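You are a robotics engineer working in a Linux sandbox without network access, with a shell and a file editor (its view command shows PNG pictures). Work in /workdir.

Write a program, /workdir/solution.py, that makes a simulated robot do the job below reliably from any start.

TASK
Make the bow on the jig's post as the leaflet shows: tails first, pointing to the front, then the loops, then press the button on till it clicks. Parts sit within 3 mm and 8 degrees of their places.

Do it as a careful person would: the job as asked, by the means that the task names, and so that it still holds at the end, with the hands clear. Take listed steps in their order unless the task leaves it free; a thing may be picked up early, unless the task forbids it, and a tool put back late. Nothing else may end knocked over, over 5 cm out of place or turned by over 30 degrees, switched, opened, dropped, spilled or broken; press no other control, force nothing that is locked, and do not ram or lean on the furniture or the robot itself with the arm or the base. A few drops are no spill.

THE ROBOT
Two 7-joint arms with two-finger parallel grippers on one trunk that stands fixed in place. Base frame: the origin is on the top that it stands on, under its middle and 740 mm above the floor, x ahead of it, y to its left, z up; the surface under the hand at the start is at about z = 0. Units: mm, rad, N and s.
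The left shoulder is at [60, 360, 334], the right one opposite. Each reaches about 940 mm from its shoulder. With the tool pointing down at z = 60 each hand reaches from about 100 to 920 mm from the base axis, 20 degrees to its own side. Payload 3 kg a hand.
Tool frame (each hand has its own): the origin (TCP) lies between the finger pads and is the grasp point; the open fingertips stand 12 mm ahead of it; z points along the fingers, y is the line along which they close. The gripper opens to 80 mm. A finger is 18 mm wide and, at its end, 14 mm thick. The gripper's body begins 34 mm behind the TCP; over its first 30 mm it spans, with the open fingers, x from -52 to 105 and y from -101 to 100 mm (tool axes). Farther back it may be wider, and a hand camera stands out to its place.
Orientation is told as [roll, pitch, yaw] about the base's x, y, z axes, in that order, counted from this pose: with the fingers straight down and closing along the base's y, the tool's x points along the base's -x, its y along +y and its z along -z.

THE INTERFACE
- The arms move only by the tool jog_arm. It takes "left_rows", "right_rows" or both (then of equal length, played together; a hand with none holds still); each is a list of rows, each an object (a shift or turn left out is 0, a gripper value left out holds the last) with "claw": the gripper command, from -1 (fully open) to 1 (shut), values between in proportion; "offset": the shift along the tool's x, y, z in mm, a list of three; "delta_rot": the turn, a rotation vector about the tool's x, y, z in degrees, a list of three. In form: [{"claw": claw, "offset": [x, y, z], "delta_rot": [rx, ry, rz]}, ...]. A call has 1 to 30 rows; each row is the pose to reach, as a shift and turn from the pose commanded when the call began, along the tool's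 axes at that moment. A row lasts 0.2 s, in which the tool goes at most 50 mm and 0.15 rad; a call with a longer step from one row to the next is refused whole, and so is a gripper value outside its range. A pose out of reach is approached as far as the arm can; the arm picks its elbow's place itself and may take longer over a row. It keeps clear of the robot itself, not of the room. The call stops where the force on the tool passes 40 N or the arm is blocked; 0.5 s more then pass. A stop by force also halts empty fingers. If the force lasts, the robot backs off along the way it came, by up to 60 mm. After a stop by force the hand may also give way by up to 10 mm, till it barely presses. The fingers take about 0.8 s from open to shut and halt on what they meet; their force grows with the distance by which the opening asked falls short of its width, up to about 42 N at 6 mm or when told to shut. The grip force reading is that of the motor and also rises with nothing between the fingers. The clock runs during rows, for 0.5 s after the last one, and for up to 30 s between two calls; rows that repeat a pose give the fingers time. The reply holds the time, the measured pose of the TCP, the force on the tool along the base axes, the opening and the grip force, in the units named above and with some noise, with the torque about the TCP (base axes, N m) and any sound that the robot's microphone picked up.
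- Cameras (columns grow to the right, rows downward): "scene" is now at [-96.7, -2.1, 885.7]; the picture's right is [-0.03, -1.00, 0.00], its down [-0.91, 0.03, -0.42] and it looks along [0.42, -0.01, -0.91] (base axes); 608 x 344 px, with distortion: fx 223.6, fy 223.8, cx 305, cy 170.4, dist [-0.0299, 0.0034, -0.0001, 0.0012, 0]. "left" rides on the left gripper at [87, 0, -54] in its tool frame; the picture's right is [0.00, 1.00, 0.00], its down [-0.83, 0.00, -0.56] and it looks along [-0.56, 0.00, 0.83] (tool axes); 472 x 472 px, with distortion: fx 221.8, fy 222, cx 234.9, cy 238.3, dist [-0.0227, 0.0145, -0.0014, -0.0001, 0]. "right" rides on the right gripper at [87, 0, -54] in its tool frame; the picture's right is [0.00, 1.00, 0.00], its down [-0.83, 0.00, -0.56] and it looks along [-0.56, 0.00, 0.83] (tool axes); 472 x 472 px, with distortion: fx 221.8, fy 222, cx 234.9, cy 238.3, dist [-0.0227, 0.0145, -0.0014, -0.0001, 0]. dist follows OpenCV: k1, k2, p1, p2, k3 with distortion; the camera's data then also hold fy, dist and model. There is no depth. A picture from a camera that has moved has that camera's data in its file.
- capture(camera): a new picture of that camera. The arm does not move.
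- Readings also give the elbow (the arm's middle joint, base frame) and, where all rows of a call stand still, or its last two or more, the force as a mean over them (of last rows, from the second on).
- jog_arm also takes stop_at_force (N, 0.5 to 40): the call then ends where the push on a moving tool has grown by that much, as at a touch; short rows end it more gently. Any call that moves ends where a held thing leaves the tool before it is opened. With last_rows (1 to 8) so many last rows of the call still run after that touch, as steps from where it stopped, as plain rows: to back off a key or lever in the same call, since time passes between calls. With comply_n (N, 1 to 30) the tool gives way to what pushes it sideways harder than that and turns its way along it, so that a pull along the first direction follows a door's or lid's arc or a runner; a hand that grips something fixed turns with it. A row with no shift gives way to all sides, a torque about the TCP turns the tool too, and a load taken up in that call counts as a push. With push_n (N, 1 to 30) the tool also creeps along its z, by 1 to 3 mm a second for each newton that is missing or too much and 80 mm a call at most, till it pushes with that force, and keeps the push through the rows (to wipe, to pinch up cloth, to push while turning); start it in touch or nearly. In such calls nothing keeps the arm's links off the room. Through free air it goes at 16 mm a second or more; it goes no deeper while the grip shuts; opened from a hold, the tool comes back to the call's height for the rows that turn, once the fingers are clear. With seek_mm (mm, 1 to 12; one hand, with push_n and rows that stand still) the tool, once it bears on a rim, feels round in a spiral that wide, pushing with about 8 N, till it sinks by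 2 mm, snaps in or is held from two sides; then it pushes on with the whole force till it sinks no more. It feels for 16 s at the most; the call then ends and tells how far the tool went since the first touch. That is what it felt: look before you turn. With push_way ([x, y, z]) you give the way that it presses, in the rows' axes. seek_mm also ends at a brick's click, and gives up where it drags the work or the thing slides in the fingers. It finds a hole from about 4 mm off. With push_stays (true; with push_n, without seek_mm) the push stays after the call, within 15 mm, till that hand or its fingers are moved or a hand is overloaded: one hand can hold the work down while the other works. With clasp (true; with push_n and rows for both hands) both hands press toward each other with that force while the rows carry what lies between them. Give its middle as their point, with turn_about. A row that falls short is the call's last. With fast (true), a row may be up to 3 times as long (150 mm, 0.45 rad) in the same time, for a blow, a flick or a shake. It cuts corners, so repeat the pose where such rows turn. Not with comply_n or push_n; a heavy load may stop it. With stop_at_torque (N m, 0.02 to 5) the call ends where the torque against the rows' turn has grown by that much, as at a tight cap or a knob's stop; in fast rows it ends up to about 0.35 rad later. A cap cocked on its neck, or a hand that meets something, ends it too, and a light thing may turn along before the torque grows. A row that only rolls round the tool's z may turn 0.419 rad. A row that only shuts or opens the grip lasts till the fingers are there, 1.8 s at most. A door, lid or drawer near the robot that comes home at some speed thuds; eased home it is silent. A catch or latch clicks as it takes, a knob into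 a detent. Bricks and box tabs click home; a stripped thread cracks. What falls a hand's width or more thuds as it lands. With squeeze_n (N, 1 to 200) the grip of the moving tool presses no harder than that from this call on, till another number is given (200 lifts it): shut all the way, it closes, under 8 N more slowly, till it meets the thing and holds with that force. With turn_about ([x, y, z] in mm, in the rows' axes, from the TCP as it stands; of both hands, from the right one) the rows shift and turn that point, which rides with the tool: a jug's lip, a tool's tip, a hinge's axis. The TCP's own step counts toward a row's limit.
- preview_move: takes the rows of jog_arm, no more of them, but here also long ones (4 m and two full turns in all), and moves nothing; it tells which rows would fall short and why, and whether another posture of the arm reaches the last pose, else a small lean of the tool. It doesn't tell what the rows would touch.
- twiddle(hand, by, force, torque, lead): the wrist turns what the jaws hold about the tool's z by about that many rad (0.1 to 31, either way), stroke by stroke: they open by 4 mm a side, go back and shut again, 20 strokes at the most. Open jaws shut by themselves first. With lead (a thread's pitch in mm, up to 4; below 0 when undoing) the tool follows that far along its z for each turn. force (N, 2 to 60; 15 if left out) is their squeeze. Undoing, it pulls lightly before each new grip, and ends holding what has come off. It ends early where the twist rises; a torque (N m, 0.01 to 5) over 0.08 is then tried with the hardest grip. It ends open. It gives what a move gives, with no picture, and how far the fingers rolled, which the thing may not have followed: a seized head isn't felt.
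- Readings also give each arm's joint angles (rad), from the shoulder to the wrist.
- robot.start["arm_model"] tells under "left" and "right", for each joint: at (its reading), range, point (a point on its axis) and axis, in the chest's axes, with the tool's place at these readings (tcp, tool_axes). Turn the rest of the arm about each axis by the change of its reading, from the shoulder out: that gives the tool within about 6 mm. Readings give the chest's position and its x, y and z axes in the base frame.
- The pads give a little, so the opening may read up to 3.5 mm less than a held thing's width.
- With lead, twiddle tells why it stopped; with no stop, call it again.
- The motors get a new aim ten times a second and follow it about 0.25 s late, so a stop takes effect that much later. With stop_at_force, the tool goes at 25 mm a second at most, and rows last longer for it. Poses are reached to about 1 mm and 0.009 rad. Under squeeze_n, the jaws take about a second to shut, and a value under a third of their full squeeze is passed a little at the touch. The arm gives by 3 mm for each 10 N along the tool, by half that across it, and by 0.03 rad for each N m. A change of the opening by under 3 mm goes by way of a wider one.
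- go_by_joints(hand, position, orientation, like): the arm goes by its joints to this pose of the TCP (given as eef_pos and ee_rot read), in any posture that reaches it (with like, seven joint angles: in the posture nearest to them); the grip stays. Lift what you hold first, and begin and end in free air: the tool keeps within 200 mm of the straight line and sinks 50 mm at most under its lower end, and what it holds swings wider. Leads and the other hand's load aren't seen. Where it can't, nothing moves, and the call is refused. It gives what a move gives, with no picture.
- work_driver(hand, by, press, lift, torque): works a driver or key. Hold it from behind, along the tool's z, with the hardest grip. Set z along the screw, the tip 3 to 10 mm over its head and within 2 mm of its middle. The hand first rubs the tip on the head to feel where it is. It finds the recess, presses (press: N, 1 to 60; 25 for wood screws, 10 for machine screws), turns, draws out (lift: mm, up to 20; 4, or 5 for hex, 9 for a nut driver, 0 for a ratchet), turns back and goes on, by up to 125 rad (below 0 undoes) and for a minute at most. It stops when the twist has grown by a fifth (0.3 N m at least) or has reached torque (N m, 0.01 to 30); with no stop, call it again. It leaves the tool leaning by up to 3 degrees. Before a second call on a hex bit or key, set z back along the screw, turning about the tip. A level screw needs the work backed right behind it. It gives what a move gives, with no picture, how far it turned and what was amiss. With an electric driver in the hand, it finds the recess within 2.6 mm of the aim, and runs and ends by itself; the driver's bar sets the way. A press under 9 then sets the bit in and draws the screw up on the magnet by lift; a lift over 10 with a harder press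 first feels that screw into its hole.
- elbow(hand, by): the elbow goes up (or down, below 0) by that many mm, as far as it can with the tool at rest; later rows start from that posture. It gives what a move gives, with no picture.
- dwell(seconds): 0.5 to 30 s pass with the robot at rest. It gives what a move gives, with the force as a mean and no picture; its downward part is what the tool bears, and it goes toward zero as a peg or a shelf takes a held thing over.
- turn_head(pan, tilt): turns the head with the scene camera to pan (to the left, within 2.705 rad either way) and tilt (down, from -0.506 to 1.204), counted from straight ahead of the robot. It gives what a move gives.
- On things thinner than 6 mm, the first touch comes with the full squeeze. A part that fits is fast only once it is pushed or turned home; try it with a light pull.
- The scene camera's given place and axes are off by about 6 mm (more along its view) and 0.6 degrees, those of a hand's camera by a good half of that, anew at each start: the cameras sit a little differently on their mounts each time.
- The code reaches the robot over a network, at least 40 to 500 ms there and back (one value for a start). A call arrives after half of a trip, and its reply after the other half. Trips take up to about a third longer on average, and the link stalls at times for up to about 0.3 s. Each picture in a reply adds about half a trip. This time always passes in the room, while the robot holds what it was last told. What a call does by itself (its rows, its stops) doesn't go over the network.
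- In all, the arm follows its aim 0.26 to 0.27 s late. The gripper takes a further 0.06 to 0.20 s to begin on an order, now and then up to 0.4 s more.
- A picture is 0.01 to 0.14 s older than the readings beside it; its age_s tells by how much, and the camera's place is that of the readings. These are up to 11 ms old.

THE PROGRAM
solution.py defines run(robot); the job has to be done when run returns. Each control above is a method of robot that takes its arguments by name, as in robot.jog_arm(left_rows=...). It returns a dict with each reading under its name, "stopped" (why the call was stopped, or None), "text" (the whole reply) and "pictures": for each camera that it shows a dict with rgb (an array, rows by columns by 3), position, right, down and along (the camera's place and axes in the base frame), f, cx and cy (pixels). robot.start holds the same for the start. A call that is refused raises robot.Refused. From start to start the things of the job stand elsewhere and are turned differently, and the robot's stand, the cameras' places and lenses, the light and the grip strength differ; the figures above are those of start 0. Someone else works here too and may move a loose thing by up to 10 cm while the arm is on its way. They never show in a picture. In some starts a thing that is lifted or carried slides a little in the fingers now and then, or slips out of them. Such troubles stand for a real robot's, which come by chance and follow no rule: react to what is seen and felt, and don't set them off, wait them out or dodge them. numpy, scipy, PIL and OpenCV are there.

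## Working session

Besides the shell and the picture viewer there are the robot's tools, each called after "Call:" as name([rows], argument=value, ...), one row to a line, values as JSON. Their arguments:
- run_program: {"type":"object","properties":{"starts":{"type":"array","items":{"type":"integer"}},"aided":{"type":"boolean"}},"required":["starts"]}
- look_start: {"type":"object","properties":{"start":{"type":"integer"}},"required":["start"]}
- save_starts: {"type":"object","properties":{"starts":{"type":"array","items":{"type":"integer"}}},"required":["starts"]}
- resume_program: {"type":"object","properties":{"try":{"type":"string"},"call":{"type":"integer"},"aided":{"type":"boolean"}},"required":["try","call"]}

Start 0 reads:
time_s: 0.0
left_eef_pos: [533.4, 125.7, 298.5]
left_ee_rot: [0.0, 0.0, 0.0]
left_wrist_force: [-0.8, 0.0, -0.2]
left_ft_torque: [0.0, -0.01, -0.01]
left_grip_width: 79.9
left_finger_force: 0.2
left_joint angles: [0.344, -0.021, 0.115, 2.185, 0.003, 0.977, 0.457]
left_elbow: [128.0, 325.5, 652.9]
right_eef_pos: [513.3, -248.8, 264.7]
right_ee_rot: [0.0, 0.0, 0.0]
right_wrist_force: [-0.8, -0.7, -0.2]
right_ft_torque: [0.07, 0.02, -0.01]
right_grip_width: 80.0
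right_finger_force: 0.1
right_joint angles: [0.159, -0.154, 0.082, 2.433, 0.016, 0.862, 0.229]
right_elbow: [91.7, -349.7, 660.0]
chest position: [-0.0, 0.0, 333.9]
chest axes: [[1.0, 0.0, 0.0], [0.0, 1.0, 0.0], [0.0, 0.0, 1.0]]
head pan, tilt: [-0.033, 1.133]
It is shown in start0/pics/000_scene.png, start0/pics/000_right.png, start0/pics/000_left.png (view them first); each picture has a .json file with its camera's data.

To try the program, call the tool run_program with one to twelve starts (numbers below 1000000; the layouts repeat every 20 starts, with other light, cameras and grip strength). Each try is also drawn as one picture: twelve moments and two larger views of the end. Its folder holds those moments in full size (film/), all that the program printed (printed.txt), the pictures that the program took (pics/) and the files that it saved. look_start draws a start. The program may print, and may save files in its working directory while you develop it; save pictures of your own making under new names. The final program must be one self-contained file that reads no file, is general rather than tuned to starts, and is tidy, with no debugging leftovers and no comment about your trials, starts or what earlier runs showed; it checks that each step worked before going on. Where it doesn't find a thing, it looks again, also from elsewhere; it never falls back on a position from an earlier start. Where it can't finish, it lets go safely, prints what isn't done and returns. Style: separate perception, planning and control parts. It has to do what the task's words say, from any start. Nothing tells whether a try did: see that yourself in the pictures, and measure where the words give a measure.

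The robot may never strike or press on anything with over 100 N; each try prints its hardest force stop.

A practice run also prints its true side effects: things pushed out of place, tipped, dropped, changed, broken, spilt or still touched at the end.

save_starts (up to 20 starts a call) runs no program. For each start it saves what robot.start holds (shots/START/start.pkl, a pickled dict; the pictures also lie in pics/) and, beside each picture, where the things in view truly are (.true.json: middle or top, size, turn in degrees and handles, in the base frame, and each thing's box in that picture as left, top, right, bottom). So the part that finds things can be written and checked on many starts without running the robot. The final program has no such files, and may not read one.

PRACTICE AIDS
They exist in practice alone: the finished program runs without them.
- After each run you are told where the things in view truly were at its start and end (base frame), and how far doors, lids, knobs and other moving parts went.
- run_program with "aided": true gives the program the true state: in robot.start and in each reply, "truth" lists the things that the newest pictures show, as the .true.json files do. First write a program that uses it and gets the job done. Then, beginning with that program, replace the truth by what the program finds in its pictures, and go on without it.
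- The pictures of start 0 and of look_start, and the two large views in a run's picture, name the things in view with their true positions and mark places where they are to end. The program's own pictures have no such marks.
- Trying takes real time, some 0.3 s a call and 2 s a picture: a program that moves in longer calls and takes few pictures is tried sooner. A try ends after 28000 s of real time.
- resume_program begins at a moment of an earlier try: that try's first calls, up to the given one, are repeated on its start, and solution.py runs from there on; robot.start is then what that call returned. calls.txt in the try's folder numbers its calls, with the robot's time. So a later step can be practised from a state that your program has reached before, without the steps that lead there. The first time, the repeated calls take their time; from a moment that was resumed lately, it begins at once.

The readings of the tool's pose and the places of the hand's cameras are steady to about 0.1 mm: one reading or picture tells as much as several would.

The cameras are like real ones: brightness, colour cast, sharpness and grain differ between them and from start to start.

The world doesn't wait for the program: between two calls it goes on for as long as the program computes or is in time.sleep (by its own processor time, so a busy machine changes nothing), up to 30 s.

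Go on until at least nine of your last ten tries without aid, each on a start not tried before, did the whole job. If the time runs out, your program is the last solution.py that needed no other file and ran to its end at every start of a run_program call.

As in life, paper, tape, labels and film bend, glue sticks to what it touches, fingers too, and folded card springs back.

```bash
cd /workdir; ls -laR . | head -60; cat start0/pics/*.json
```

```text
.:
total 16
drwxr-xr-x  4 agent agent 4096 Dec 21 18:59 .
drwxr-xr-x 22 root  root  4096 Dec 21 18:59 ..
drwxr-xr-x  2 agent agent 4096 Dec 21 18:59 pics
drwxr-xr-x  3 agent agent 4096 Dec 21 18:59 start0

./pics:
total 8
drwxr-xr-x 2 agent agent 4096 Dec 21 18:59 .
drwxr-xr-x 4 agent agent 4096 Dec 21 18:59 ..

./start0:
total 12
drwxr-xr-x 3 agent agent 4096 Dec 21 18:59 .
drwxr-xr-x 4 agent agent 4096 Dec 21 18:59 ..
drwxr-xr-x 2 agent agent 4096 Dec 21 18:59 pics

./start0/pics:
total 792
drwxr-xr-x 2 agent agent   4096 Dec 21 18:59 .
drwxr-xr-x 3 agent agent   4096 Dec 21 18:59 ..
-rw-r--r-- 1 agent agent    272 Jan  1  1970 000_left.json
-rw-r--r-- 1 agent agent 278952 Jan  1  1970 000_left.png
-rw-r--r-- 1 agent agent    274 Jan  1  1970 000_right.json
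-rw-r--r-- 1 agent agent 234764 Jan  1  1970 000_right.png
-rw-r--r-- 1 agent agent    272 Jan  1  1970 000_scene.json
-rw-r--r-- 1 agent agent 267150 Jan  1  1970 000_scene.png
{"position": [446.6, 126.0, 351.5], "right": [-0.0005, 1.0, 0.0001], "down": [0.8274, 0.0003, 0.5617], "along": [0.5617, 0.0003, -0.8274], "f": 221.8, "cx": 234.9, "cy": 238.3, "fy": 222.0, "dist": [-0.0227, 0.0145, -0.0014, -0.0001, 0], "model": "radial", "age_s": 0.051}{"position": [426.0, -250.5, 318.5], "right": [-0.0005, 1.0, -0.0001], "down": [0.8274, 0.0005, 0.5617], "along": [0.5617, 0.0002, -0.8274], "f": 221.8, "cx": 234.9, "cy": 238.3, "fy": 222.0, "dist": [-0.0227, 0.0145, -0.0014, -0.0001, 0], "model": "radial", "age_s": 0.049}{"position": [-96.7, -2.1, 885.7], "right": [-0.033, -0.9995, 0.0], "down": [-0.9052, 0.0299, -0.4239], "along": [0.4236, -0.014, -0.9057], "f": 223.6, "cx": 305.0, "cy": 170.4, "fy": 223.8, "dist": [-0.0299, 0.0034, -0.0001, 0.0012, 0], "model": "radial", "age_s": 0.045}
```

View /workdir/start0/pics/000_scene.png

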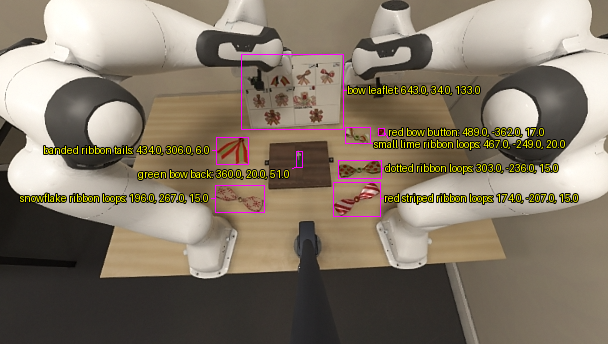

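View /workdir/start0/pics/000_right.png

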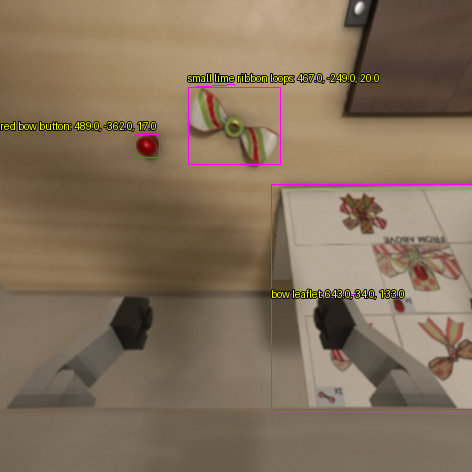

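View /workdir/start0/pics/000_left.png

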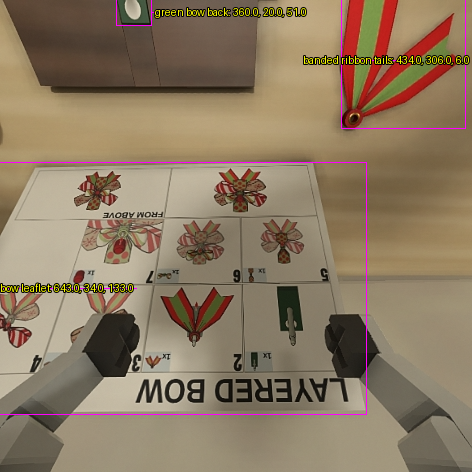

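Call:
save_starts(starts=[0,1,2,3,4,5,6,7,8,9,10,11,12,13,14,15,16,17,18,19])

```text
shots/0: start.pkl, pics/000_scene.true.json, pics/000_right.true.json, pics/000_left.true.json
shots/1: start.pkl, pics/000_scene.true.json, pics/000_right.true.json, pics/000_left.true.json
shots/2: start.pkl, pics/000_scene.true.json, pics/000_right.true.json, pics/000_left.true.json
shots/3: start.pkl, pics/000_scene.true.json, pics/000_right.true.json, pics/000_left.true.json
shots/4: start.pkl, pics/000_scene.true.json, pics/000_right.true.json, pics/000_left.true.json
shots/5: start.pkl, pics/000_scene.true.json, pics/000_right.true.json, pics/000_left.true.json
shots/6: start.pkl, pics/000_scene.true.json, pics/000_right.true.json, pics/000_left.true.json
shots/7: start.pkl, pics/000_scene.true.json, pics/000_right.true.json, pics/000_left.true.json
shots/8: start.pkl, pics/000_scene.true.json, pics/000_right.true.json, pics/000_left.true.json
shots/9: start.pkl, pics/000_scene.true.json, pics/000_right.true.json, pics/000_left.true.json
shots/10: start.pkl, pics/000_scene.true.json, pics/000_right.true.json, pics/000_left.true.json
shots/11: start.pkl, pics/000_scene.true.json, pics/000_right.true.json, pics/000_left.true.json
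shots/12: start.pkl, pics/000_scene.true.json, pics/000_right.true.json, pics/000_left.true.json
shots/13: start.pkl, pics/000_scene.true.json, pics/000_right.true.json, pics/000_left.true.json
shots/14: start.pkl, pics/000_scene.true.json, pics/000_right.true.json, pics/000_left.true.json
shots/15: start.pkl, pics/000_scene.true.json, pics/000_right.true.json, pics/000_left.true.json
shots/16: start.pkl, pics/000_scene.true.json, pics/000_right.true.json, pics/000_left.true.json
shots/17: start.pkl, pics/000_scene.true.json, pics/000_right.true.json, pics/000_left.true.json
shots/18: start.pkl, pics/000_scene.true.json, pics/000_right.true.json, pics/000_left.true.json
shots/19: start.pkl, pics/000_scene.true.json, pics/000_right.true.json, pics/000_left.true.json
```

Call:
look_start(start=1)

```text
time_s: 0.0
left_eef_pos: [392.6, 504.3, 291.8]
left_ee_rot: [0.0, 0.0, 0.0]
left_wrist_force: [-0.5, 0.3, 1.3]
left_ft_torque: [0.0, 0.05, -0.01]
left_grip_width: 79.9
left_finger_force: 0.0
left_joint angles: [-0.461, -0.531, 0.051, 2.704, 0.031, 0.969, -0.435]
left_elbow: [-17.6, 317.3, 648.4]
right_eef_pos: [484.4, 24.5, 319.8]
right_ee_rot: [0.0, 0.0, 0.0]
right_wrist_force: [-0.4, 0.3, 0.4]
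right_ft_torque: [0.01, 0.0, -0.02]
right_grip_width: 79.9
right_finger_force: 0.1
right_joint angles: [0.66, 0.086, 0.079, 1.993, -0.007, 1.061, 0.742]
right_elbow: [142.2, -287.8, 639.3]
chest position: [0.0, 0.2, 334.0]
chest axes: [[1.0, 0.0, 0.0], [0.0, 1.0, 0.0], [0.0, 0.0, 1.0]]
head pan, tilt: [0.408, 1.086]
pictures: runs/002_start1/pics/000_scene.png, runs/002_start1/pics/000_right.png, runs/002_start1/pics/000_left.png
```

```bash
cd /workdir; ls -R shots/0 runs; cat shots/0/pics/000_scene.true.json; echo; python -c "
import pickle
d=pickle.load(open('shots/0/start.pkl','rb'))
for k,v in d.items():
    if k=='pictures':
        for c,p in v.items(): print(c,{a:(b if a!='rgb' else b.shape) for a,b in p.items()})
    else: print(k,v)
"; nproc; free -g; pip list 2>/dev/null
```

```text
runs:
002_start1

runs/002_start1:
pics

runs/002_start1/pics:
000_left.json
000_left.png
000_right.json
000_right.png
000_scene.json
000_scene.png

shots/0:
pics
start.pkl

shots/0/pics:
000_left.json
000_left.png
000_left.true.json
000_right.json
000_right.png
000_right.true.json
000_scene.json
000_scene.png
000_scene.true.json
{"time_s": 0.0, "things": [{"name": "banded ribbon tails", "centre": [434.0, 306.0, 6.0], "size": [162.0, 134.0, 12.0], "yaw": -113.0, "tilt": 0, "foot_top_z": [0.0, 12.0], "box": [216, 137, 248, 164]}, {"name": "snowflake ribbon loops", "centre": [196.0, 267.0, 15.0], "size": [200.0, 50.0, 30.0], "yaw": -112.0, "tilt": 0, "foot_top_z": [0.0, 30.0], "box": [215, 185, 264, 212]}, {"name": "red striped ribbon loops", "centre": [174.0, -207.0, 15.0], "size": [200.0, 50.0, 30.0], "yaw": -62.0, "tilt": 0, "foot_top_z": [0.0, 30.0], "box": [333, 182, 380, 216]}, {"name": "dotted ribbon loops", "centre": [303.0, -236.0, 15.0], "size": [180.0, 50.0, 30.0], "yaw":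 -85.0, "tilt": 0, "foot_top_z": [0.0, 30.0], "box": [338, 160, 381, 178]}, {"name": "small lime ribbon loops", "centre": [467.0, -249.0, 20.0], "size": [111.0, 38.0, 40.0], "yaw": -118.0, "tilt": 0, "foot_top_z": [0.0, 40.0], "box": [345, 127, 370, 143]}, {"name": "red bow button", "centre": [489.0, -362.0, 17.0], "size": [25.0, 25.0, 33.0], "yaw": -75.0, "tilt": 0, "foot_top_z": [0.0, 33.0], "box": [378, 128, 384, 135]}, {"name": "bow leaflet", "centre": [643.0, 34.0, 133.0], "size": [420.0, 193.0, 265.0], "yaw": -89.0, "tilt": 0, "foot_top_z": [0.0, 265.0], "box": [241, 54, 343, 129]}, {"name": "green bow back", "centre": [360.0, 20.0, 51.0], "size": [30.0, 70.0, 81.0], "yaw": -90.0, "tilt": 0, "foot_top_z": [10.0, 91.0], "box": [296, 151, 302, 167]}]}
stopped None
text time_s: 0.0
left_eef_pos: [533.4, 125.7, 298.5]
left_ee_rot: [0.0, 0.0, 0.0]
left_wrist_force: [-0.8, 0.0, -0.2]
left_ft_torque: [0.0, -0.01, -0.01]
left_grip_width: 79.9
left_finger_force: 0.2
left_joint angles: [0.344, -0.021, 0.115, 2.185, 0.003, 0.977, 0.457]
left_elbow: [128.0, 325.5, 652.9]
right_eef_pos: [513.3, -248.8, 264.7]
right_ee_rot: [0.0, 0.0, 0.0]
right_wrist_force: [-0.8, -0.7, -0.2]
right_ft_torque: [0.07, 0.02, -0.01]
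right_grip_width: 80.0
right_finger_force: 0.1
right_joint angles: [0.159, -0.154, 0.082, 2.433, 0.016, 0.862, 0.229]
right_elbow: [91.7, -349.7, 660.0]
chest position: [-0.0, 0.0, 333.9]
chest axes: [[1.0, 0.0, 0.0], [0.0, 1.0, 0.0], [0.0, 0.0, 1.0]]
head pan, tilt: [-0.033, 1.133]
time_s 0.0
left_eef_pos [533.4, 125.7, 298.5]
left_ee_rot [0.0, 0.0, 0.0]
left_wrist_force [-0.8, 0.0, -0.2]
left_ft_torque [0.0, -0.01, -0.01]
left_grip_width 79.9
left_finger_force 0.2
left_joint angles [0.344, -0.021, 0.115, 2.185, 0.003, 0.977, 0.457]
left_elbow [128.0, 325.5, 652.9]
right_eef_pos [513.3, -248.8, 264.7]
right_ee_rot [0.0, 0.0, 0.0]
right_wrist_force [-0.8, -0.7, -0.2]
right_ft_torque [0.07, 0.02, -0.01]
right_grip_width 80.0
right_finger_force 0.1
right_joint angles [0.159, -0.154, 0.082, 2.433, 0.016, 0.862, 0.229]
right_elbow [91.7, -349.7, 660.0]
chest position [-0.0, 0.0, 333.9]
chest axes [[1.0, 0.0, 0.0], [0.0, 1.0, 0.0], [0.0, 0.0, 1.0]]
head pan, tilt [-0.033, 1.133]
scene {'position': array([-96.7,  -2.1, 885.7]), 'right': array([-0.033 , -0.9995,  0.    ]), 'down': array([-0.9052,  0.0299, -0.4239]), 'along': array([ 0.4236, -0.014 , -0.9057]), 'f': 223.6, 'cx': 305.0, 'cy': 170.4, 'fy': 223.8, 'dist': array([-0.0299,  0.0034, -0.0001,  0.0012,  0.    ]), 'model': 'radial', 'age_s': 0.045, 'rgb': (344, 608, 3)}
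right {'position': array([ 426. , -250.5,  318.5]), 'right': array([-5.e-04,  1.e+00, -1.e-04]), 'down': array([8.274e-01, 5.000e-04, 5.617e-01]), 'along': array([ 5.617e-01,  2.000e-04, -8.274e-01]), 'f': 221.8, 'cx': 234.9, 'cy': 238.3, 'fy': 222.0, 'dist': array([-0.0227,  0.0145, -0.0014, -0.0001,  0.    ]), 'model': 'radial', 'age_s': 0.049, 'rgb': (472, 472, 3)}
left {'position': array([446.6, 126. , 351.5]), 'right': array([-5.e-04,  1.e+00,  1.e-04]), 'down': array([8.274e-01, 3.000e-04, 5.617e-01]), 'along': array([ 5.617e-01,  3.000e-04, -8.274e-01]), 'f': 221.8, 'cx': 234.9, 'cy': 238.3, 'fy': 222.0, 'dist': array([-0.0227,  0.0145, -0.0014, -0.0001,  0.    ]), 'model': 'radial', 'age_s': 0.051, 'rgb': (472, 472, 3)}
arm_model {'left': {'at': [0.34418, -0.02164, 0.11484, 2.1855, 0.00297, 0.97738, 0.45745], 'range': [[-2.86234, 2.86234], [-1.72788, 1.72788], [-2.86234, 2.86234], [0.10472, 3.03687], [-2.86234, 2.86234], [-0.57596, 3.12414], [-3.64774, 2.07694]], 'point': [[60.0, 360.0, 0.0], [60.0, 360.0, 0.0], [53.6, 362.3, 316.0], [127.5, 325.8, 317.7], [454.4, 164.6, 171.4], [454.4, 164.6, 171.4], [533.4, 125.7, 64.4]], 'axis': [[0.0, 0.0, -1.0], [0.3374, 0.9413, 0.0], [0.0203, -0.0073, -0.9998], [0.4431, 0.8965, 0.0025], [-0.7439, 0.3661, 0.5591], [0.4416, 0.8972, 0.0], [-0.0001, 0.0, 1.0]], 'slides': [False, False, False, False, False, False, False], 'tcp': [533.4, 125.7, -35.6], 'tool_axes': [[-1.0, 0.0, -0.0001], [0.0, 1.0, 0.0], [0.0001, 0.0, -1.0]]}, 'right': {'at': [0.15813, -0.15359, 0.08133, 2.43247, 0.01641, 0.86237, 0.22777], 'range': [[-2.86234, 2.86234], [-1.72788, 1.72788], [-2.86234, 2.86234], [0.10472, 3.03687], [-2.86234, 2.86234], [-0.57596, 3.12414], [-3.64774, 2.07694]], 'point': [[60.0, -360.0, 0.0], [60.0, -360.0, 0.0], [12.2, -367.6, 312.3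], [91.4, -348.2, 324.9], [427.5, -268.9, 137.6], [427.5, -268.9, 137.6], [513.2, -249.0, 30.6]], 'axis': [[0.0, 0.0, 1.0], [-0.1575, 0.9875, 0.0], [-0.1511, -0.0241, 0.9882], [-0.2362, 0.9716, -0.0124], [0.7397, 0.1715, -0.6507], [-0.2258, 0.9742, 0.0001], [-0.0001, 0.0001, -1.0]], 'slides': [False, False, False, False, False, False, False], 'tcp': [513.2, -249.0, -69.4], 'tool_axes': [[-1.0, 0.0001, 0.0001], [0.0001, 1.0, 0.0001], [-0.0001, 0.0001, -1.0]]}}
2
               total        used        free      shared  buff/cache   available
Mem:               3           0           3           0           0           3
Swap:              0           0           0
```

View /workdir/runs/002_start1/pics/000_scene.png

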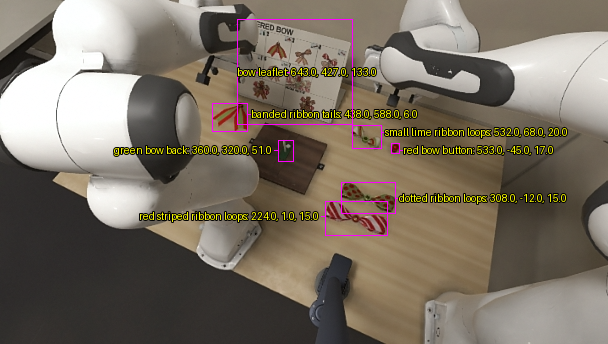

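```bash
cd /workdir; cat > lst.py <<'E'
import json,pickle
for s in range(20):
    d=pickle.load(open(f'shots/{s}/start.pkl','rb'))
    T={}
    for c in ['scene','left','right']:
        for t in json.load(open(f'shots/{s}/pics/000_{c}.true.json'))['things']:
            T.setdefault(t['name'],(t,[]))[1].append(c[0])
    print('==',s,d['left_eef_pos'],d['right_eef_pos'],d['pictures']['scene']['position'],[v for k,v in d.items() if 'head' in k], d['text'].split('\n')[-1], d['text'].split('\n')[-3])
    for n,(t,c) in sorted(T.items()): print('   ',n.ljust(28),t['centre'],t['size'],t['yaw'],t['tilt'],c, {k:v for k,v in t.items() if k not in('name','centre','size','yaw','tilt','foot_top_z','box')})
E
python lst.py; python -c "
import sys,numpy,scipy,cv2,PIL;print(sys.version,numpy.__version__,scipy.__version__,cv2.__version__,PIL.__version__)"; python -c "import matplotlib"; python -c "import torch";python -c "import sklearn"; which gcc g++
```

```text
== 0 [533.4, 125.7, 298.5] [513.3, -248.8, 264.7] [-96.7  -2.1 885.7] [[-0.033, 1.133]] head pan, tilt: [-0.033, 1.133] chest position: [-0.0, 0.0, 333.9]
    banded ribbon tails          [434.0, 306.0, 6.0] [162.0, 134.0, 12.0] -113.0 0 ['s', 'l', 'r'] {}
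    bow leaflet                  [643.0, 34.0, 133.0] [420.0, 193.0, 265.0] -89.0 0 ['s', 'l', 'r'] {}
    dotted ribbon loops          [303.0, -236.0, 15.0] [180.0, 50.0, 30.0] -85.0 0 ['s', 'l', 'r'] {}
    green bow back               [360.0, 20.0, 51.0] [30.0, 70.0, 81.0] -90.0 0 ['s', 'l', 'r'] {}
    red bow button               [489.0, -362.0, 17.0] [25.0, 25.0, 33.0] -75.0 0 ['s', 'l', 'r'] {}
    red striped ribbon loops     [174.0, -207.0, 15.0] [200.0, 50.0, 30.0] -62.0 0 ['s', 'l', 'r'] {}
    small lime ribbon loops      [467.0, -249.0, 20.0] [111.0, 38.0, 40.0] -118.0 0 ['s', 'l', 'r'] {}
    snowflake ribbon loops       [196.0, 267.0, 15.0] [200.0, 50.0, 30.0] -112.0 0 ['s', 'l', 'r'] {}
== 1 [392.6, 504.3, 291.8] [484.4, 24.5, 319.8] [-98.6  26.6 888.9] [[0.408, 1.086]] head pan, tilt: [0.408, 1.086] chest position: [0.0, 0.2, 334.0]
    banded ribbon tails          [438.0, 588.0, 6.0] [162.0, 134.0, 12.0] -87.0 0 ['s', 'l', 'r'] {}
    bow leaflet                  [643.0, 427.0, 133.0] [420.0, 193.0, 265.0] -89.0 0 ['s', 'l', 'r'] {}
    dotted ribbon loops          [308.0, -12.0, 15.0] [180.0, 50.0, 30.0] -86.0 0 ['s', 'l', 'r'] {}
    green bow back               [360.0, 320.0, 51.0] [30.0, 70.0, 81.0] -90.0 0 ['s', 'l', 'r'] {}
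    red bow button               [533.0, -45.0, 17.0] [25.0, 25.0, 33.0] -52.0 0 ['s', 'l', 'r'] {}
    red striped ribbon loops     [224.0, 1.0, 15.0] [200.0, 50.0, 30.0] -85.0 0 ['s', 'l', 'r'] {}
    small lime ribbon loops      [532.0, 68.0, 20.0] [111.0, 38.0, 40.0] -108.0 0 ['s', 'l', 'r'] {}
== 2 [409.6, 488.8, 317.3] [558.0, 46.5, 341.4] [-99.9  28.9 888.7] [[0.45, 1.087]] head pan, tilt: [0.45, 1.087] chest position: [0.0, 0.1, 334.0]
    banded ribbon tails          [535.0, 641.0, 6.0] [162.0, 134.0, 12.0] -132.0 0 ['s', 'l', 'r'] {}
    bow leaflet                  [620.0, 236.0, 133.0] [420.0, 193.0, 265.0] -91.0 0 ['s', 'l', 'r'] {}
    dotted ribbon loops          [324.0, -4.0, 15.0] [180.0, 50.0, 30.0] -82.0 0 ['s', 'l', 'r'] {}
    green bow back               [360.0, 320.0, 51.0] [30.0, 70.0, 81.0] -90.0 0 ['s', 'l', 'r'] {}
    red bow button               [585.0, -38.0, 17.0] [25.0, 25.0, 33.0] -26.0 0 ['s', 'l', 'r'] {}
    red striped ribbon loops     [159.0, 114.0, 15.0] [200.0, 50.0, 30.0] -55.0 0 ['s', 'l', 'r'] {}
    small lime ribbon loops      [454.0, 50.0, 20.0] [111.0, 38.0, 40.0] -109.0 0 ['s', 'l', 'r'] {}
== 3 [659.8, 192.7, 311.5] [487.8, -274.6, 259.7] [-9.960e+01  3.000e-01  8.835e+02] [[0.005, 1.169]] head pan, tilt: [0.005, 1.169] chest position: [0.2, -0.0, 334.2]
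    banded ribbon tails          [354.0, 328.0, 6.0] [162.0, 134.0, 12.0] -88.0 0 ['s', 'l', 'r'] {}
    bow leaflet                  [583.0, 96.0, 133.0] [420.0, 193.0, 265.0] -89.0 0 ['s', 'l', 'r'] {}
    dotted ribbon loops          [280.0, -248.0, 15.0] [180.0, 50.0, 30.0] -104.0 0 ['s', 'l', 'r'] {}
    green bow back               [310.0, 20.0, 51.0] [30.0, 70.0, 81.0] -90.0 0 ['s', 'l', 'r'] {}
    red bow button               [373.0, -309.0, 17.0] [25.0, 25.0, 33.0] 132.0 0 ['s', 'l', 'r'] {}
    red striped ribbon loops     [147.0, -199.0, 15.0] [200.0, 50.0, 30.0] -67.0 0 ['s', 'l', 'r'] {}
    small lime ribbon loops      [402.0, -194.0, 20.0] [111.0, 38.0, 40.0] -81.0 0 ['s', 'l', 'r'] {}
    snowflake ribbon loops       [200.0, 334.0, 15.0] [200.0, 50.0, 30.0] -109.0 0 ['s', 'l', 'r'] {}
== 4 [496.7, 325.6, 354.1] [531.0, -131.2, 326.0] [-98.   15.6 886.3] [[0.248, 1.124]] head pan, tilt: [0.248, 1.124] chest position: [0.1, 0.1, 334.0]
    banded ribbon tails          [480.0, 415.0, 6.0] [162.0, 134.0, 12.0] -97.0 0 ['s', 'l', 'r'] {}
    bow leaflet                  [602.0, 74.0, 133.0] [420.0, 193.0, 265.0] -87.0 0 ['s', 'l', 'r'] {}
    dotted ribbon loops          [346.0, -196.0, 15.0] [180.0, 50.0, 30.0] -94.0 0 ['s', 'l', 'r'] {}
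    green bow back               [360.0, 120.0, 51.0] [30.0, 70.0, 81.0] -90.0 0 ['s', 'l', 'r'] {}
    red bow button               [463.0, -243.0, 17.0] [25.0, 25.0, 33.0] -106.0 0 ['s', 'l', 'r'] {}
    red striped ribbon loops     [154.0, -74.0, 15.0] [200.0, 50.0, 30.0] -111.0 0 ['s', 'l', 'r'] {}
    small lime ribbon loops      [443.0, -132.0, 20.0] [111.0, 38.0, 40.0] -79.0 0 ['s', 'l', 'r'] {}
    snowflake ribbon loops       [252.0, 423.0, 15.0] [200.0, 50.0, 30.0] 89.0 0 ['s', 'l', 'r'] {}
== 5 [471.9, 264.1, 313.0] [644.6, -189.5, 345.1] [-9.510e+01  4.000e-01  8.873e+02] [[0.005, 1.11]] head pan, tilt: [0.005, 1.11] chest position: [0.0, 0.1, 334.1]
    banded ribbon tails          [466.0, 407.0, 6.0] [162.0, 134.0, 12.0] -80.0 0 ['s', 'l', 'r'] {}
    bow leaflet                  [651.0, 85.0, 133.0] [420.0, 193.0, 265.0] -91.0 0 ['s', 'l', 'r'] {}
    dotted ribbon loops          [368.0, -145.0, 15.0] [180.0, 50.0, 30.0] -112.0 0 ['s', 'l', 'r'] {}
    green bow back               [360.0, 120.0, 51.0] [30.0, 70.0, 81.0] -90.0 0 ['s', 'l', 'r'] {}
    red bow button               [537.0, -265.0, 17.0] [25.0, 25.0, 33.0] -139.0 0 ['s', 'l', 'r'] {}
    red striped ribbon loops     [220.0, -193.0, 15.0] [200.0, 50.0, 30.0] 59.0 0 ['s', 'l', 'r'] {}
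    small lime ribbon loops      [489.0, -141.0, 20.0] [111.0, 38.0, 40.0] -118.0 0 ['s', 'l', 'r'] {}
    snowflake ribbon loops       [232.0, 345.0, 15.0] [200.0, 50.0, 30.0] 64.0 0 ['s', 'l', 'r'] {}
== 6 [530.7, 319.0, 315.1] [662.6, -117.0, 307.5] [-100.4   25.8  887.2] [[0.408, 1.11]] head pan, tilt: [0.408, 1.11] chest position: [0.1, 0.1, 333.9]
    banded ribbon tails          [414.0, 426.0, 6.0] [162.0, 134.0, 12.0] 120.0 0 ['s', 'l', 'r'] {}
    bow leaflet                  [601.0, 90.0, 133.0] [420.0, 193.0, 265.0] -89.0 0 ['s', 'l', 'r'] {}
    dotted ribbon loops          [306.0, -190.0, 15.0] [180.0, 50.0, 30.0] -105.0 0 ['s', 'l', 'r'] {}
    green bow back               [310.0, 120.0, 51.0] [30.0, 70.0, 81.0] -90.0 0 ['s', 'l', 'r'] {}
    red bow button               [515.0, -162.0, 17.0] [25.0, 25.0, 33.0] -84.0 0 ['s', 'l', 'r'] {}
    red striped ribbon loops     [120.0, -117.0, 15.0] [200.0, 50.0, 30.0] -107.0 0 ['s', 'l', 'r'] {}
    small lime ribbon loops      [404.0, -124.0, 20.0] [111.0, 38.0, 40.0] 99.0 0 ['s', 'l', 'r'] {}
    snowflake ribbon loops       [226.0, 459.0, 15.0] [200.0, 50.0, 30.0] -75.0 0 ['s', 'l', 'r'] {}
== 7 [446.4, 319.4, 335.3] [572.4, -136.4, 291.9] [-100.3   16.   884.5] [[0.262, 1.152]] head pan, tilt: [0.262, 1.152] chest position: [-0.0, 0.1, 334.1]
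    banded ribbon tails          [435.0, 380.0, 6.0] [162.0, 134.0, 12.0] -90.0 0 ['s', 'l', 'r'] {}
    bow leaflet                  [616.0, 150.0, 133.0] [420.0, 193.0, 265.0] -89.0 0 ['s', 'l', 'r'] {}
    dotted ribbon loops          [267.0, -193.0, 15.0] [180.0, 50.0, 30.0] -102.0 0 ['s', 'l', 'r'] {}
    green bow back               [360.0, 120.0, 51.0] [30.0, 70.0, 81.0] -90.0 0 ['s', 'l', 'r'] {}
    red bow button               [456.0, -240.0, 17.0] [25.0, 25.0, 33.0] -83.0 0 ['s', 'l', 'r'] {}
    red striped ribbon loops     [135.0, -134.0, 15.0] [200.0, 50.0, 30.0] 92.0 0 ['s', 'l', 'r'] {}
    small lime ribbon loops      [516.0, -157.0, 20.0] [111.0, 38.0, 40.0] -23.0 0 ['s', 'l', 'r'] {}
    snowflake ribbon loops       [243.0, 405.0, 15.0] [200.0, 50.0, 30.0] -87.0 0 ['s', 'l', 'r'] {}
== 8 [604.9, 39.2, 258.8] [467.4, -310.3, 280.9] [-9.490e+01  8.000e-01  8.873e+02] [[0.014, 1.11]] head pan, tilt: [0.014, 1.11] chest position: [-0.0, 0.1, 334.0]
    banded ribbon tails          [451.0, 266.0, 6.0] [162.0, 134.0, 12.0] -112.0 0 ['s', 'l', 'r'] {}
    bow leaflet                  [660.0, -50.0, 133.0] [420.0, 193.0, 265.0] -90.0 0 ['s', 'l', 'r'] {}
    dotted ribbon loops          [354.0, -309.0, 15.0] [180.0, 50.0, 30.0] -88.0 0 ['s', 'l', 'r'] {}
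    green bow back               [360.0, -30.0, 51.0] [30.0, 70.0, 81.0] -90.0 0 ['s', 'l', 'r'] {}
    red bow button               [513.0, -283.0, 17.0] [25.0, 25.0, 33.0] -28.0 0 ['s', 'l', 'r'] {}
    red striped ribbon loops     [217.0, -300.0, 15.0] [200.0, 50.0, 30.0] -69.0 0 ['s', 'l', 'r'] {}
    small lime ribbon loops      [433.0, -291.0, 20.0] [111.0, 38.0, 40.0] -81.0 0 ['s', 'l', 'r'] {}
    snowflake ribbon loops       [257.0, 307.0, 15.0] [200.0, 50.0, 30.0] 98.0 0 ['s', 'l', 'r'] {}
== 9 [609.2, 190.2, 253.9] [627.7, -298.4, 341.9] [-93.9  -2.6 888.2] [[-0.04, 1.094]] head pan, tilt: [-0.04, 1.094] chest position: [-0.0, 0.1, 334.0]
    banded ribbon tails          [444.0, 309.0, 6.0] [162.0, 134.0, 12.0] -87.0 0 ['s', 'l', 'r'] {}
    bow leaflet                  [634.0, -16.0, 133.0] [420.0, 193.0, 265.0] -88.0 0 ['s', 'l', 'r'] {}
    dotted ribbon loops          [374.0, -307.0, 15.0] [180.0, 50.0, 30.0] -91.0 0 ['s', 'l', 'r'] {}
    green bow back               [360.0, 20.0, 51.0] [30.0, 70.0, 81.0] -90.0 0 ['s', 'l', 'r'] {}
    red bow button               [546.0, -275.0, 17.0] [25.0, 25.0, 33.0] -9.0 0 ['s', 'l', 'r'] {}
    red striped ribbon loops     [256.0, -233.0, 15.0] [200.0, 50.0, 30.0] -106.0 0 ['s', 'l', 'r'] {}
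    small lime ribbon loops      [457.0, -231.0, 20.0] [111.0, 38.0, 40.0] -110.0 0 ['s', 'l', 'r'] {}
    snowflake ribbon loops       [256.0, 319.0, 15.0] [200.0, 50.0, 30.0] -111.0 0 ['s', 'l', 'r'] {}
== 10 [599.5, 354.5, 294.1] [648.7, -135.1, 264.5] [-95.   10.6 888.1] [[0.162, 1.098]] head pan, tilt: [0.162, 1.098] chest position: [0.0, 0.0, 333.9]
    banded ribbon tails          [461.0, 483.0, 6.0] [162.0, 134.0, 12.0] -101.0 0 ['s', 'l', 'r'] {}
    bow leaflet                  [642.0, 108.0, 133.0] [420.0, 193.0, 265.0] -92.0 0 ['s', 'l', 'r'] {}
    dotted ribbon loops          [306.0, -195.0, 15.0] [180.0, 50.0, 30.0] -82.0 0 ['s', 'l', 'r'] {}
    green bow back               [360.0, 120.0, 51.0] [30.0, 70.0, 81.0] -90.0 0 ['s', 'l', 'r'] {}
    red bow button               [390.0, -275.0, 17.0] [25.0, 25.0, 33.0] -68.0 0 ['s', 'l', 'r'] {}
    red striped ribbon loops     [212.0, -182.0, 15.0] [200.0, 50.0, 30.0] -95.0 0 ['s', 'l', 'r'] {}
    small lime ribbon loops      [470.0, -163.0, 20.0] [111.0, 38.0, 40.0] -104.0 0 ['s', 'l', 'r'] {}
    snowflake ribbon loops       [212.0, 430.0, 15.0] [200.0, 50.0, 30.0] -63.0 0 ['s', 'l', 'r'] {}
== 11 [370.3, 543.1, 275.4] [564.0, 48.6, 255.1] [-104.2   36.3  888.6] [[0.578, 1.089]] head pan, tilt: [0.578, 1.089] chest position: [0.0, 0.1, 334.0]
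    banded ribbon tails          [454.0, 638.0, 6.0] [162.0, 134.0, 12.0] -37.0 0 ['s', 'l', 'r'] {}
    bow leaflet                  [625.0, 287.0, 133.0] [420.0, 193.0, 265.0] -97.0 0 ['s', 'l', 'r'] {}
    dotted ribbon loops          [338.0, -11.0, 15.0] [180.0, 50.0, 30.0] -112.0 0 ['s', 'l', 'r'] {}
    green bow back               [360.0, 320.0, 51.0] [30.0, 70.0, 81.0] -90.0 0 ['s', 'l', 'r'] {}
    red bow button               [443.0, 1.0, 17.0] [25.0, 25.0, 33.0] 0.0 0 ['s', 'l', 'r'] {}
    red striped ribbon loops     [211.0, 51.0, 15.0] [200.0, 50.0, 30.0] -107.0 0 ['s', 'l', 'r'] {}
    small lime ribbon loops      [438.0, 99.0, 20.0] [111.0, 38.0, 40.0] -91.0 0 ['s', 'l', 'r'] {}
    snowflake ribbon loops       [195.0, 572.0, 15.0] [200.0, 50.0, 30.0] -106.0 0 ['s', 'l', 'r'] {}
== 12 [656.2, 134.2, 304.7] [471.8, -333.8, 289.8] [-96.   14.6 887.7] [[0.225, 1.103]] head pan, tilt: [0.225, 1.103] chest position: [0.2, -0.0, 334.1]
    banded ribbon tails          [433.0, 280.0, 6.0] [162.0, 134.0, 12.0] -82.0 0 ['s', 'l', 'r'] {}
    bow leaflet                  [640.0, 38.0, 133.0] [420.0, 193.0, 265.0] -87.0 0 ['s', 'l', 'r'] {}
    dotted ribbon loops          [327.0, -291.0, 15.0] [180.0, 50.0, 30.0] -86.0 0 ['s', 'l', 'r'] {}
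    green bow back               [360.0, 20.0, 51.0] [30.0, 70.0, 81.0] -90.0 0 ['s', 'l', 'r'] {}
    red bow button               [529.0, -329.0, 17.0] [25.0, 25.0, 33.0] -67.0 0 ['s', 'l', 'r'] {}
    red striped ribbon loops     [212.0, -260.0, 15.0] [200.0, 50.0, 30.0] -81.0 0 ['s', 'l', 'r'] {}
    small lime ribbon loops      [457.0, -230.0, 20.0] [111.0, 38.0, 40.0] -97.0 0 ['s', 'l', 'r'] {}
    snowflake ribbon loops       [219.0, 340.0, 15.0] [200.0, 50.0, 30.0] -100.0 0 ['s', 'l', 'r'] {}
== 13 [464.5, 485.2, 291.4] [599.9, 3.2, 314.3] [-101.8   28.5  887.1] [[0.456, 1.114]] head pan, tilt: [0.456, 1.114] chest position: [-0.0, -0.0, 334.1]
    banded ribbon tails          [437.0, 629.0, 6.0] [162.0, 134.0, 12.0] -103.0 0 ['s', 'l', 'r'] {}
    bow leaflet                  [652.0, 357.0, 133.0] [420.0, 193.0, 265.0] -94.0 0 ['s', 'l', 'r'] {}
    dotted ribbon loops          [335.0, 33.0, 15.0] [180.0, 50.0, 30.0] -90.0 0 ['s', 'l', 'r'] {}
    green bow back               [360.0, 320.0, 51.0] [30.0, 70.0, 81.0] -90.0 0 ['s', 'l', 'r'] {}
    red bow button               [445.0, -92.0, 17.0] [25.0, 25.0, 33.0] 139.0 0 ['s', 'l', 'r'] {}
    red striped ribbon loops     [195.0, 42.0, 15.0] [200.0, 50.0, 30.0] -67.0 0 ['s', 'l', 'r'] {}
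    small lime ribbon loops      [469.0, 73.0, 20.0] [111.0, 38.0, 40.0] -79.0 0 ['s', 'l', 'r'] {}
== 14 [522.8, 9.9, 340.6] [524.6, -361.4, 292.0] [-90.9  -1.7 891. ] [[-0.024, 1.054]] head pan, tilt: [-0.024, 1.054] chest position: [-0.0, 0.1, 333.9]
    banded ribbon tails          [551.0, 268.0, 6.0] [162.0, 134.0, 12.0] 136.0 0 ['s', 'l', 'r'] {}
    bow leaflet                  [648.0, -78.0, 133.0] [420.0, 193.0, 265.0] -93.0 0 ['s', 'l', 'r'] {}
    dotted ribbon loops          [372.0, -384.0, 15.0] [180.0, 50.0, 30.0] -94.0 0 ['s', 'l', 'r'] {}
    green bow back               [360.0, -80.0, 51.0] [30.0, 70.0, 81.0] -90.0 0 ['s', 'l', 'r'] {}
    red bow button               [513.0, -426.0, 17.0] [25.0, 25.0, 33.0] 85.0 0 ['s', 'l', 'r'] {}
    red striped ribbon loops     [267.0, -375.0, 15.0] [200.0, 50.0, 30.0] -99.0 0 ['s', 'l', 'r'] {}
    small lime ribbon loops      [472.0, -317.0, 20.0] [111.0, 38.0, 40.0] -137.0 0 ['s', 'l', 'r'] {}
    snowflake ribbon loops       [348.0, 205.0, 15.0] [200.0, 50.0, 30.0] -107.0 0 ['s', 'l', 'r'] {}
== 15 [570.2, 53.3, 356.5] [429.8, -516.2, 337.1] [-93.9  -2.6 888.3] [[-0.04, 1.094]] head pan, tilt: [-0.04, 1.094] chest position: [0.0, -0.0, 334.0]
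    banded ribbon tails          [443.0, 284.0, 6.0] [162.0, 134.0, 12.0] 167.0 0 ['s', 'l', 'r'] {}
    bow leaflet                  [558.0, -48.0, 133.0] [420.0, 193.0, 265.0] -94.0 0 ['s', 'l', 'r'] {}
    dotted ribbon loops          [316.0, -358.0, 15.0] [180.0, 50.0, 30.0] -89.0 0 ['s', 'l', 'r'] {}
    green bow back               [310.0, -80.0, 51.0] [30.0, 70.0, 81.0] -90.0 0 ['s', 'l', 'r'] {}
    red bow button               [551.0, -420.0, 17.0] [25.0, 25.0, 33.0] 73.0 0 ['s', 'l', 'r'] {}
    red striped ribbon loops     [228.0, -430.0, 15.0] [200.0, 50.0, 30.0] -89.0 0 ['s', 'l', 'r'] {}
    small lime ribbon loops      [389.0, -335.0, 20.0] [111.0, 38.0, 40.0] -77.0 0 ['s', 'l', 'r'] {}
    snowflake ribbon loops       [247.0, 270.0, 15.0] [200.0, 50.0, 30.0] -55.0 0 ['s', 'l', 'r'] {}
== 16 [554.9, -73.7, 294.0] [192.5, -758.5, 323.6] [-100.4  -29.5  888.5] [[-0.461, 1.091]] head pan, tilt: [-0.461, 1.091] chest position: [-0.1, 0.1, 334.1]
    banded ribbon tails          [501.0, 53.0, 6.0] [162.0, 134.0, 12.0] -177.0 0 ['s', 'l', 'r'] {}
    bow leaflet                  [602.0, -328.0, 133.0] [420.0, 193.0, 265.0] -91.0 0 ['s', 'l', 'r'] {}
    dotted ribbon loops          [327.0, -557.0, 15.0] [180.0, 50.0, 30.0] -106.0 0 ['s', 'l', 'r'] {}
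    green bow back               [360.0, -280.0, 51.0] [30.0, 70.0, 81.0] -90.0 0 ['s', 'l', 'r'] {}
    red bow button               [509.0, -652.0, 17.0] [25.0, 25.0, 33.0] -21.0 0 ['s', 'l', 'r'] {}
    red striped ribbon loops     [205.0, -599.0, 15.0] [200.0, 50.0, 30.0] -101.0 0 ['s', 'l', 'r'] {}
    small lime ribbon loops      [438.0, -517.0, 20.0] [111.0, 38.0, 40.0] -78.0 0 ['s', 'l', 'r'] {}
    snowflake ribbon loops       [181.0, -79.0, 15.0] [200.0, 50.0, 30.0] 69.0 0 ['s', 'l', 'r'] {}
== 17 [611.4, 189.5, 332.2] [588.0, -285.8, 327.0] [-9.620e+01  7.000e-01  8.862e+02] [[0.01, 1.127]] head pan, tilt: [0.01, 1.127] chest position: [0.1, -0.2, 334.2]
    banded ribbon tails          [425.0, 305.0, 6.0] [162.0, 134.0, 12.0] -86.0 0 ['s', 'l', 'r'] {}
    bow leaflet                  [637.0, 17.0, 133.0] [420.0, 193.0, 265.0] -86.0 0 ['s', 'l', 'r'] {}
    dotted ribbon loops          [319.0, -273.0, 15.0] [180.0, 50.0, 30.0] -98.0 0 ['s', 'l', 'r'] {}
    green bow back               [360.0, 20.0, 51.0] [30.0, 70.0, 81.0] -90.0 0 ['s', 'l', 'r'] {}
    red bow button               [410.0, -396.0, 17.0] [25.0, 25.0, 33.0] 83.0 0 ['s', 'l', 'r'] {}
    red striped ribbon loops     [193.0, -186.0, 15.0] [200.0, 50.0, 30.0] -81.0 0 ['s', 'l', 'r'] {}
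    small lime ribbon loops      [448.0, -236.0, 20.0] [111.0, 38.0, 40.0] -88.0 0 ['s', 'l', 'r'] {}
    snowflake ribbon loops       [196.0, 218.0, 15.0] [200.0, 50.0, 30.0] -103.0 0 ['s', 'l', 'r'] {}
== 18 [459.5, 521.3, 319.2] [549.2, 96.9, 298.5] [-102.8   32.1  887.7] [[0.511, 1.103]] head pan, tilt: [0.511, 1.103] chest position: [0.1, 0.1, 334.0]
    banded ribbon tails          [457.0, 572.0, 6.0] [162.0, 134.0, 12.0] -96.0 0 ['s', 'l', 'r'] {}
    bow leaflet                  [633.0, 245.0, 133.0] [420.0, 193.0, 265.0] -86.0 0 ['s', 'l', 'r'] {}
    dotted ribbon loops          [311.0, 51.0, 15.0] [180.0, 50.0, 30.0] -104.0 0 ['s', 'l', 'r'] {}
    green bow back               [360.0, 320.0, 51.0] [30.0, 70.0, 81.0] -90.0 0 ['s', 'l', 'r'] {}
    red bow button               [574.0, -39.0, 17.0] [25.0, 25.0, 33.0] -122.0 0 ['s', 'l', 'r'] {}
    red striped ribbon loops     [194.0, 65.0, 15.0] [200.0, 50.0, 30.0] -97.0 0 ['s', 'l', 'r'] {}
    small lime ribbon loops      [448.0, 85.0, 20.0] [111.0, 38.0, 40.0] -95.0 0 ['s', 'l', 'r'] {}
== 19 [575.1, 378.0, 308.4] [549.1, -98.7, 323.2] [-100.2   25.   887.1] [[0.396, 1.112]] head pan, tilt: [0.396, 1.112] chest position: [-0.0, 0.1, 333.8]
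    banded ribbon tails          [549.0, 411.0, 6.0] [162.0, 134.0, 12.0] -139.0 0 ['s', 'l', 'r'] {}
    bow leaflet                  [621.0, -6.0, 133.0] [420.0, 193.0, 265.0] -97.0 0 ['s', 'l', 'r'] {}
    dotted ribbon loops          [300.0, -212.0, 15.0] [180.0, 50.0, 30.0] -124.0 0 ['s', 'l', 'r'] {}
    green bow back               [360.0, 120.0, 51.0] [30.0, 70.0, 81.0] -90.0 0 ['s', 'l', 'r'] {}
    red bow button               [416.0, -272.0, 17.0] [25.0, 25.0, 33.0] -79.0 0 ['s', 'l', 'r'] {}
    red striped ribbon loops     [163.0, -133.0, 15.0] [200.0, 50.0, 30.0] -91.0 0 ['s', 'l', 'r'] {}
    small lime ribbon loops      [458.0, -162.0, 20.0] [111.0, 38.0, 40.0] -98.0 0 ['s', 'l', 'r'] {}
    snowflake ribbon loops       [263.0, 423.0, 15.0] [200.0, 50.0, 30.0] -127.0 0 ['s', 'l', 'r'] {}
3.13.15 (main, Aug  5 2026, 12:25:43) [GCC 15.3.0] 2.3.5 1.16.1 4.12.0 12.3.0Traceback (most recent call last):
  File "<string>", line 1, in <module>
    import matplotlib
ModuleNotFoundError: No module named 'matplotlib'
Traceback (most recent call last):
  File "<string>", line 1, in <module>
    import torch
ModuleNotFoundError: No module named 'torch'
Traceback (most recent call last):
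  File "<string>", line 1, in <module>
    import sklearn
ModuleNotFoundError: No module named 'sklearn'
which: no gcc in (/usr/local/sbin:/usr/local/bin:/usr/sbin:/usr/bin:/sbin:/bin)
which: no g++ in (/usr/local/sbin:/usr/local/bin:/usr/sbin:/usr/bin:/sbin:/bin)
```

```bash
cd /workdir; python -c "
from PIL import Image
for k in range(2):
    W=Image.new('RGB',(608*3,344*4))
    for i in range(10):
        s=k*10+i
        W.paste(Image.open(f'shots/{s}/pics/000_scene.png'),((i%3)*608,(i//3)*344))
    W.save(f'pics/scenes{k}.png')
"
```

```text
(no output)
```

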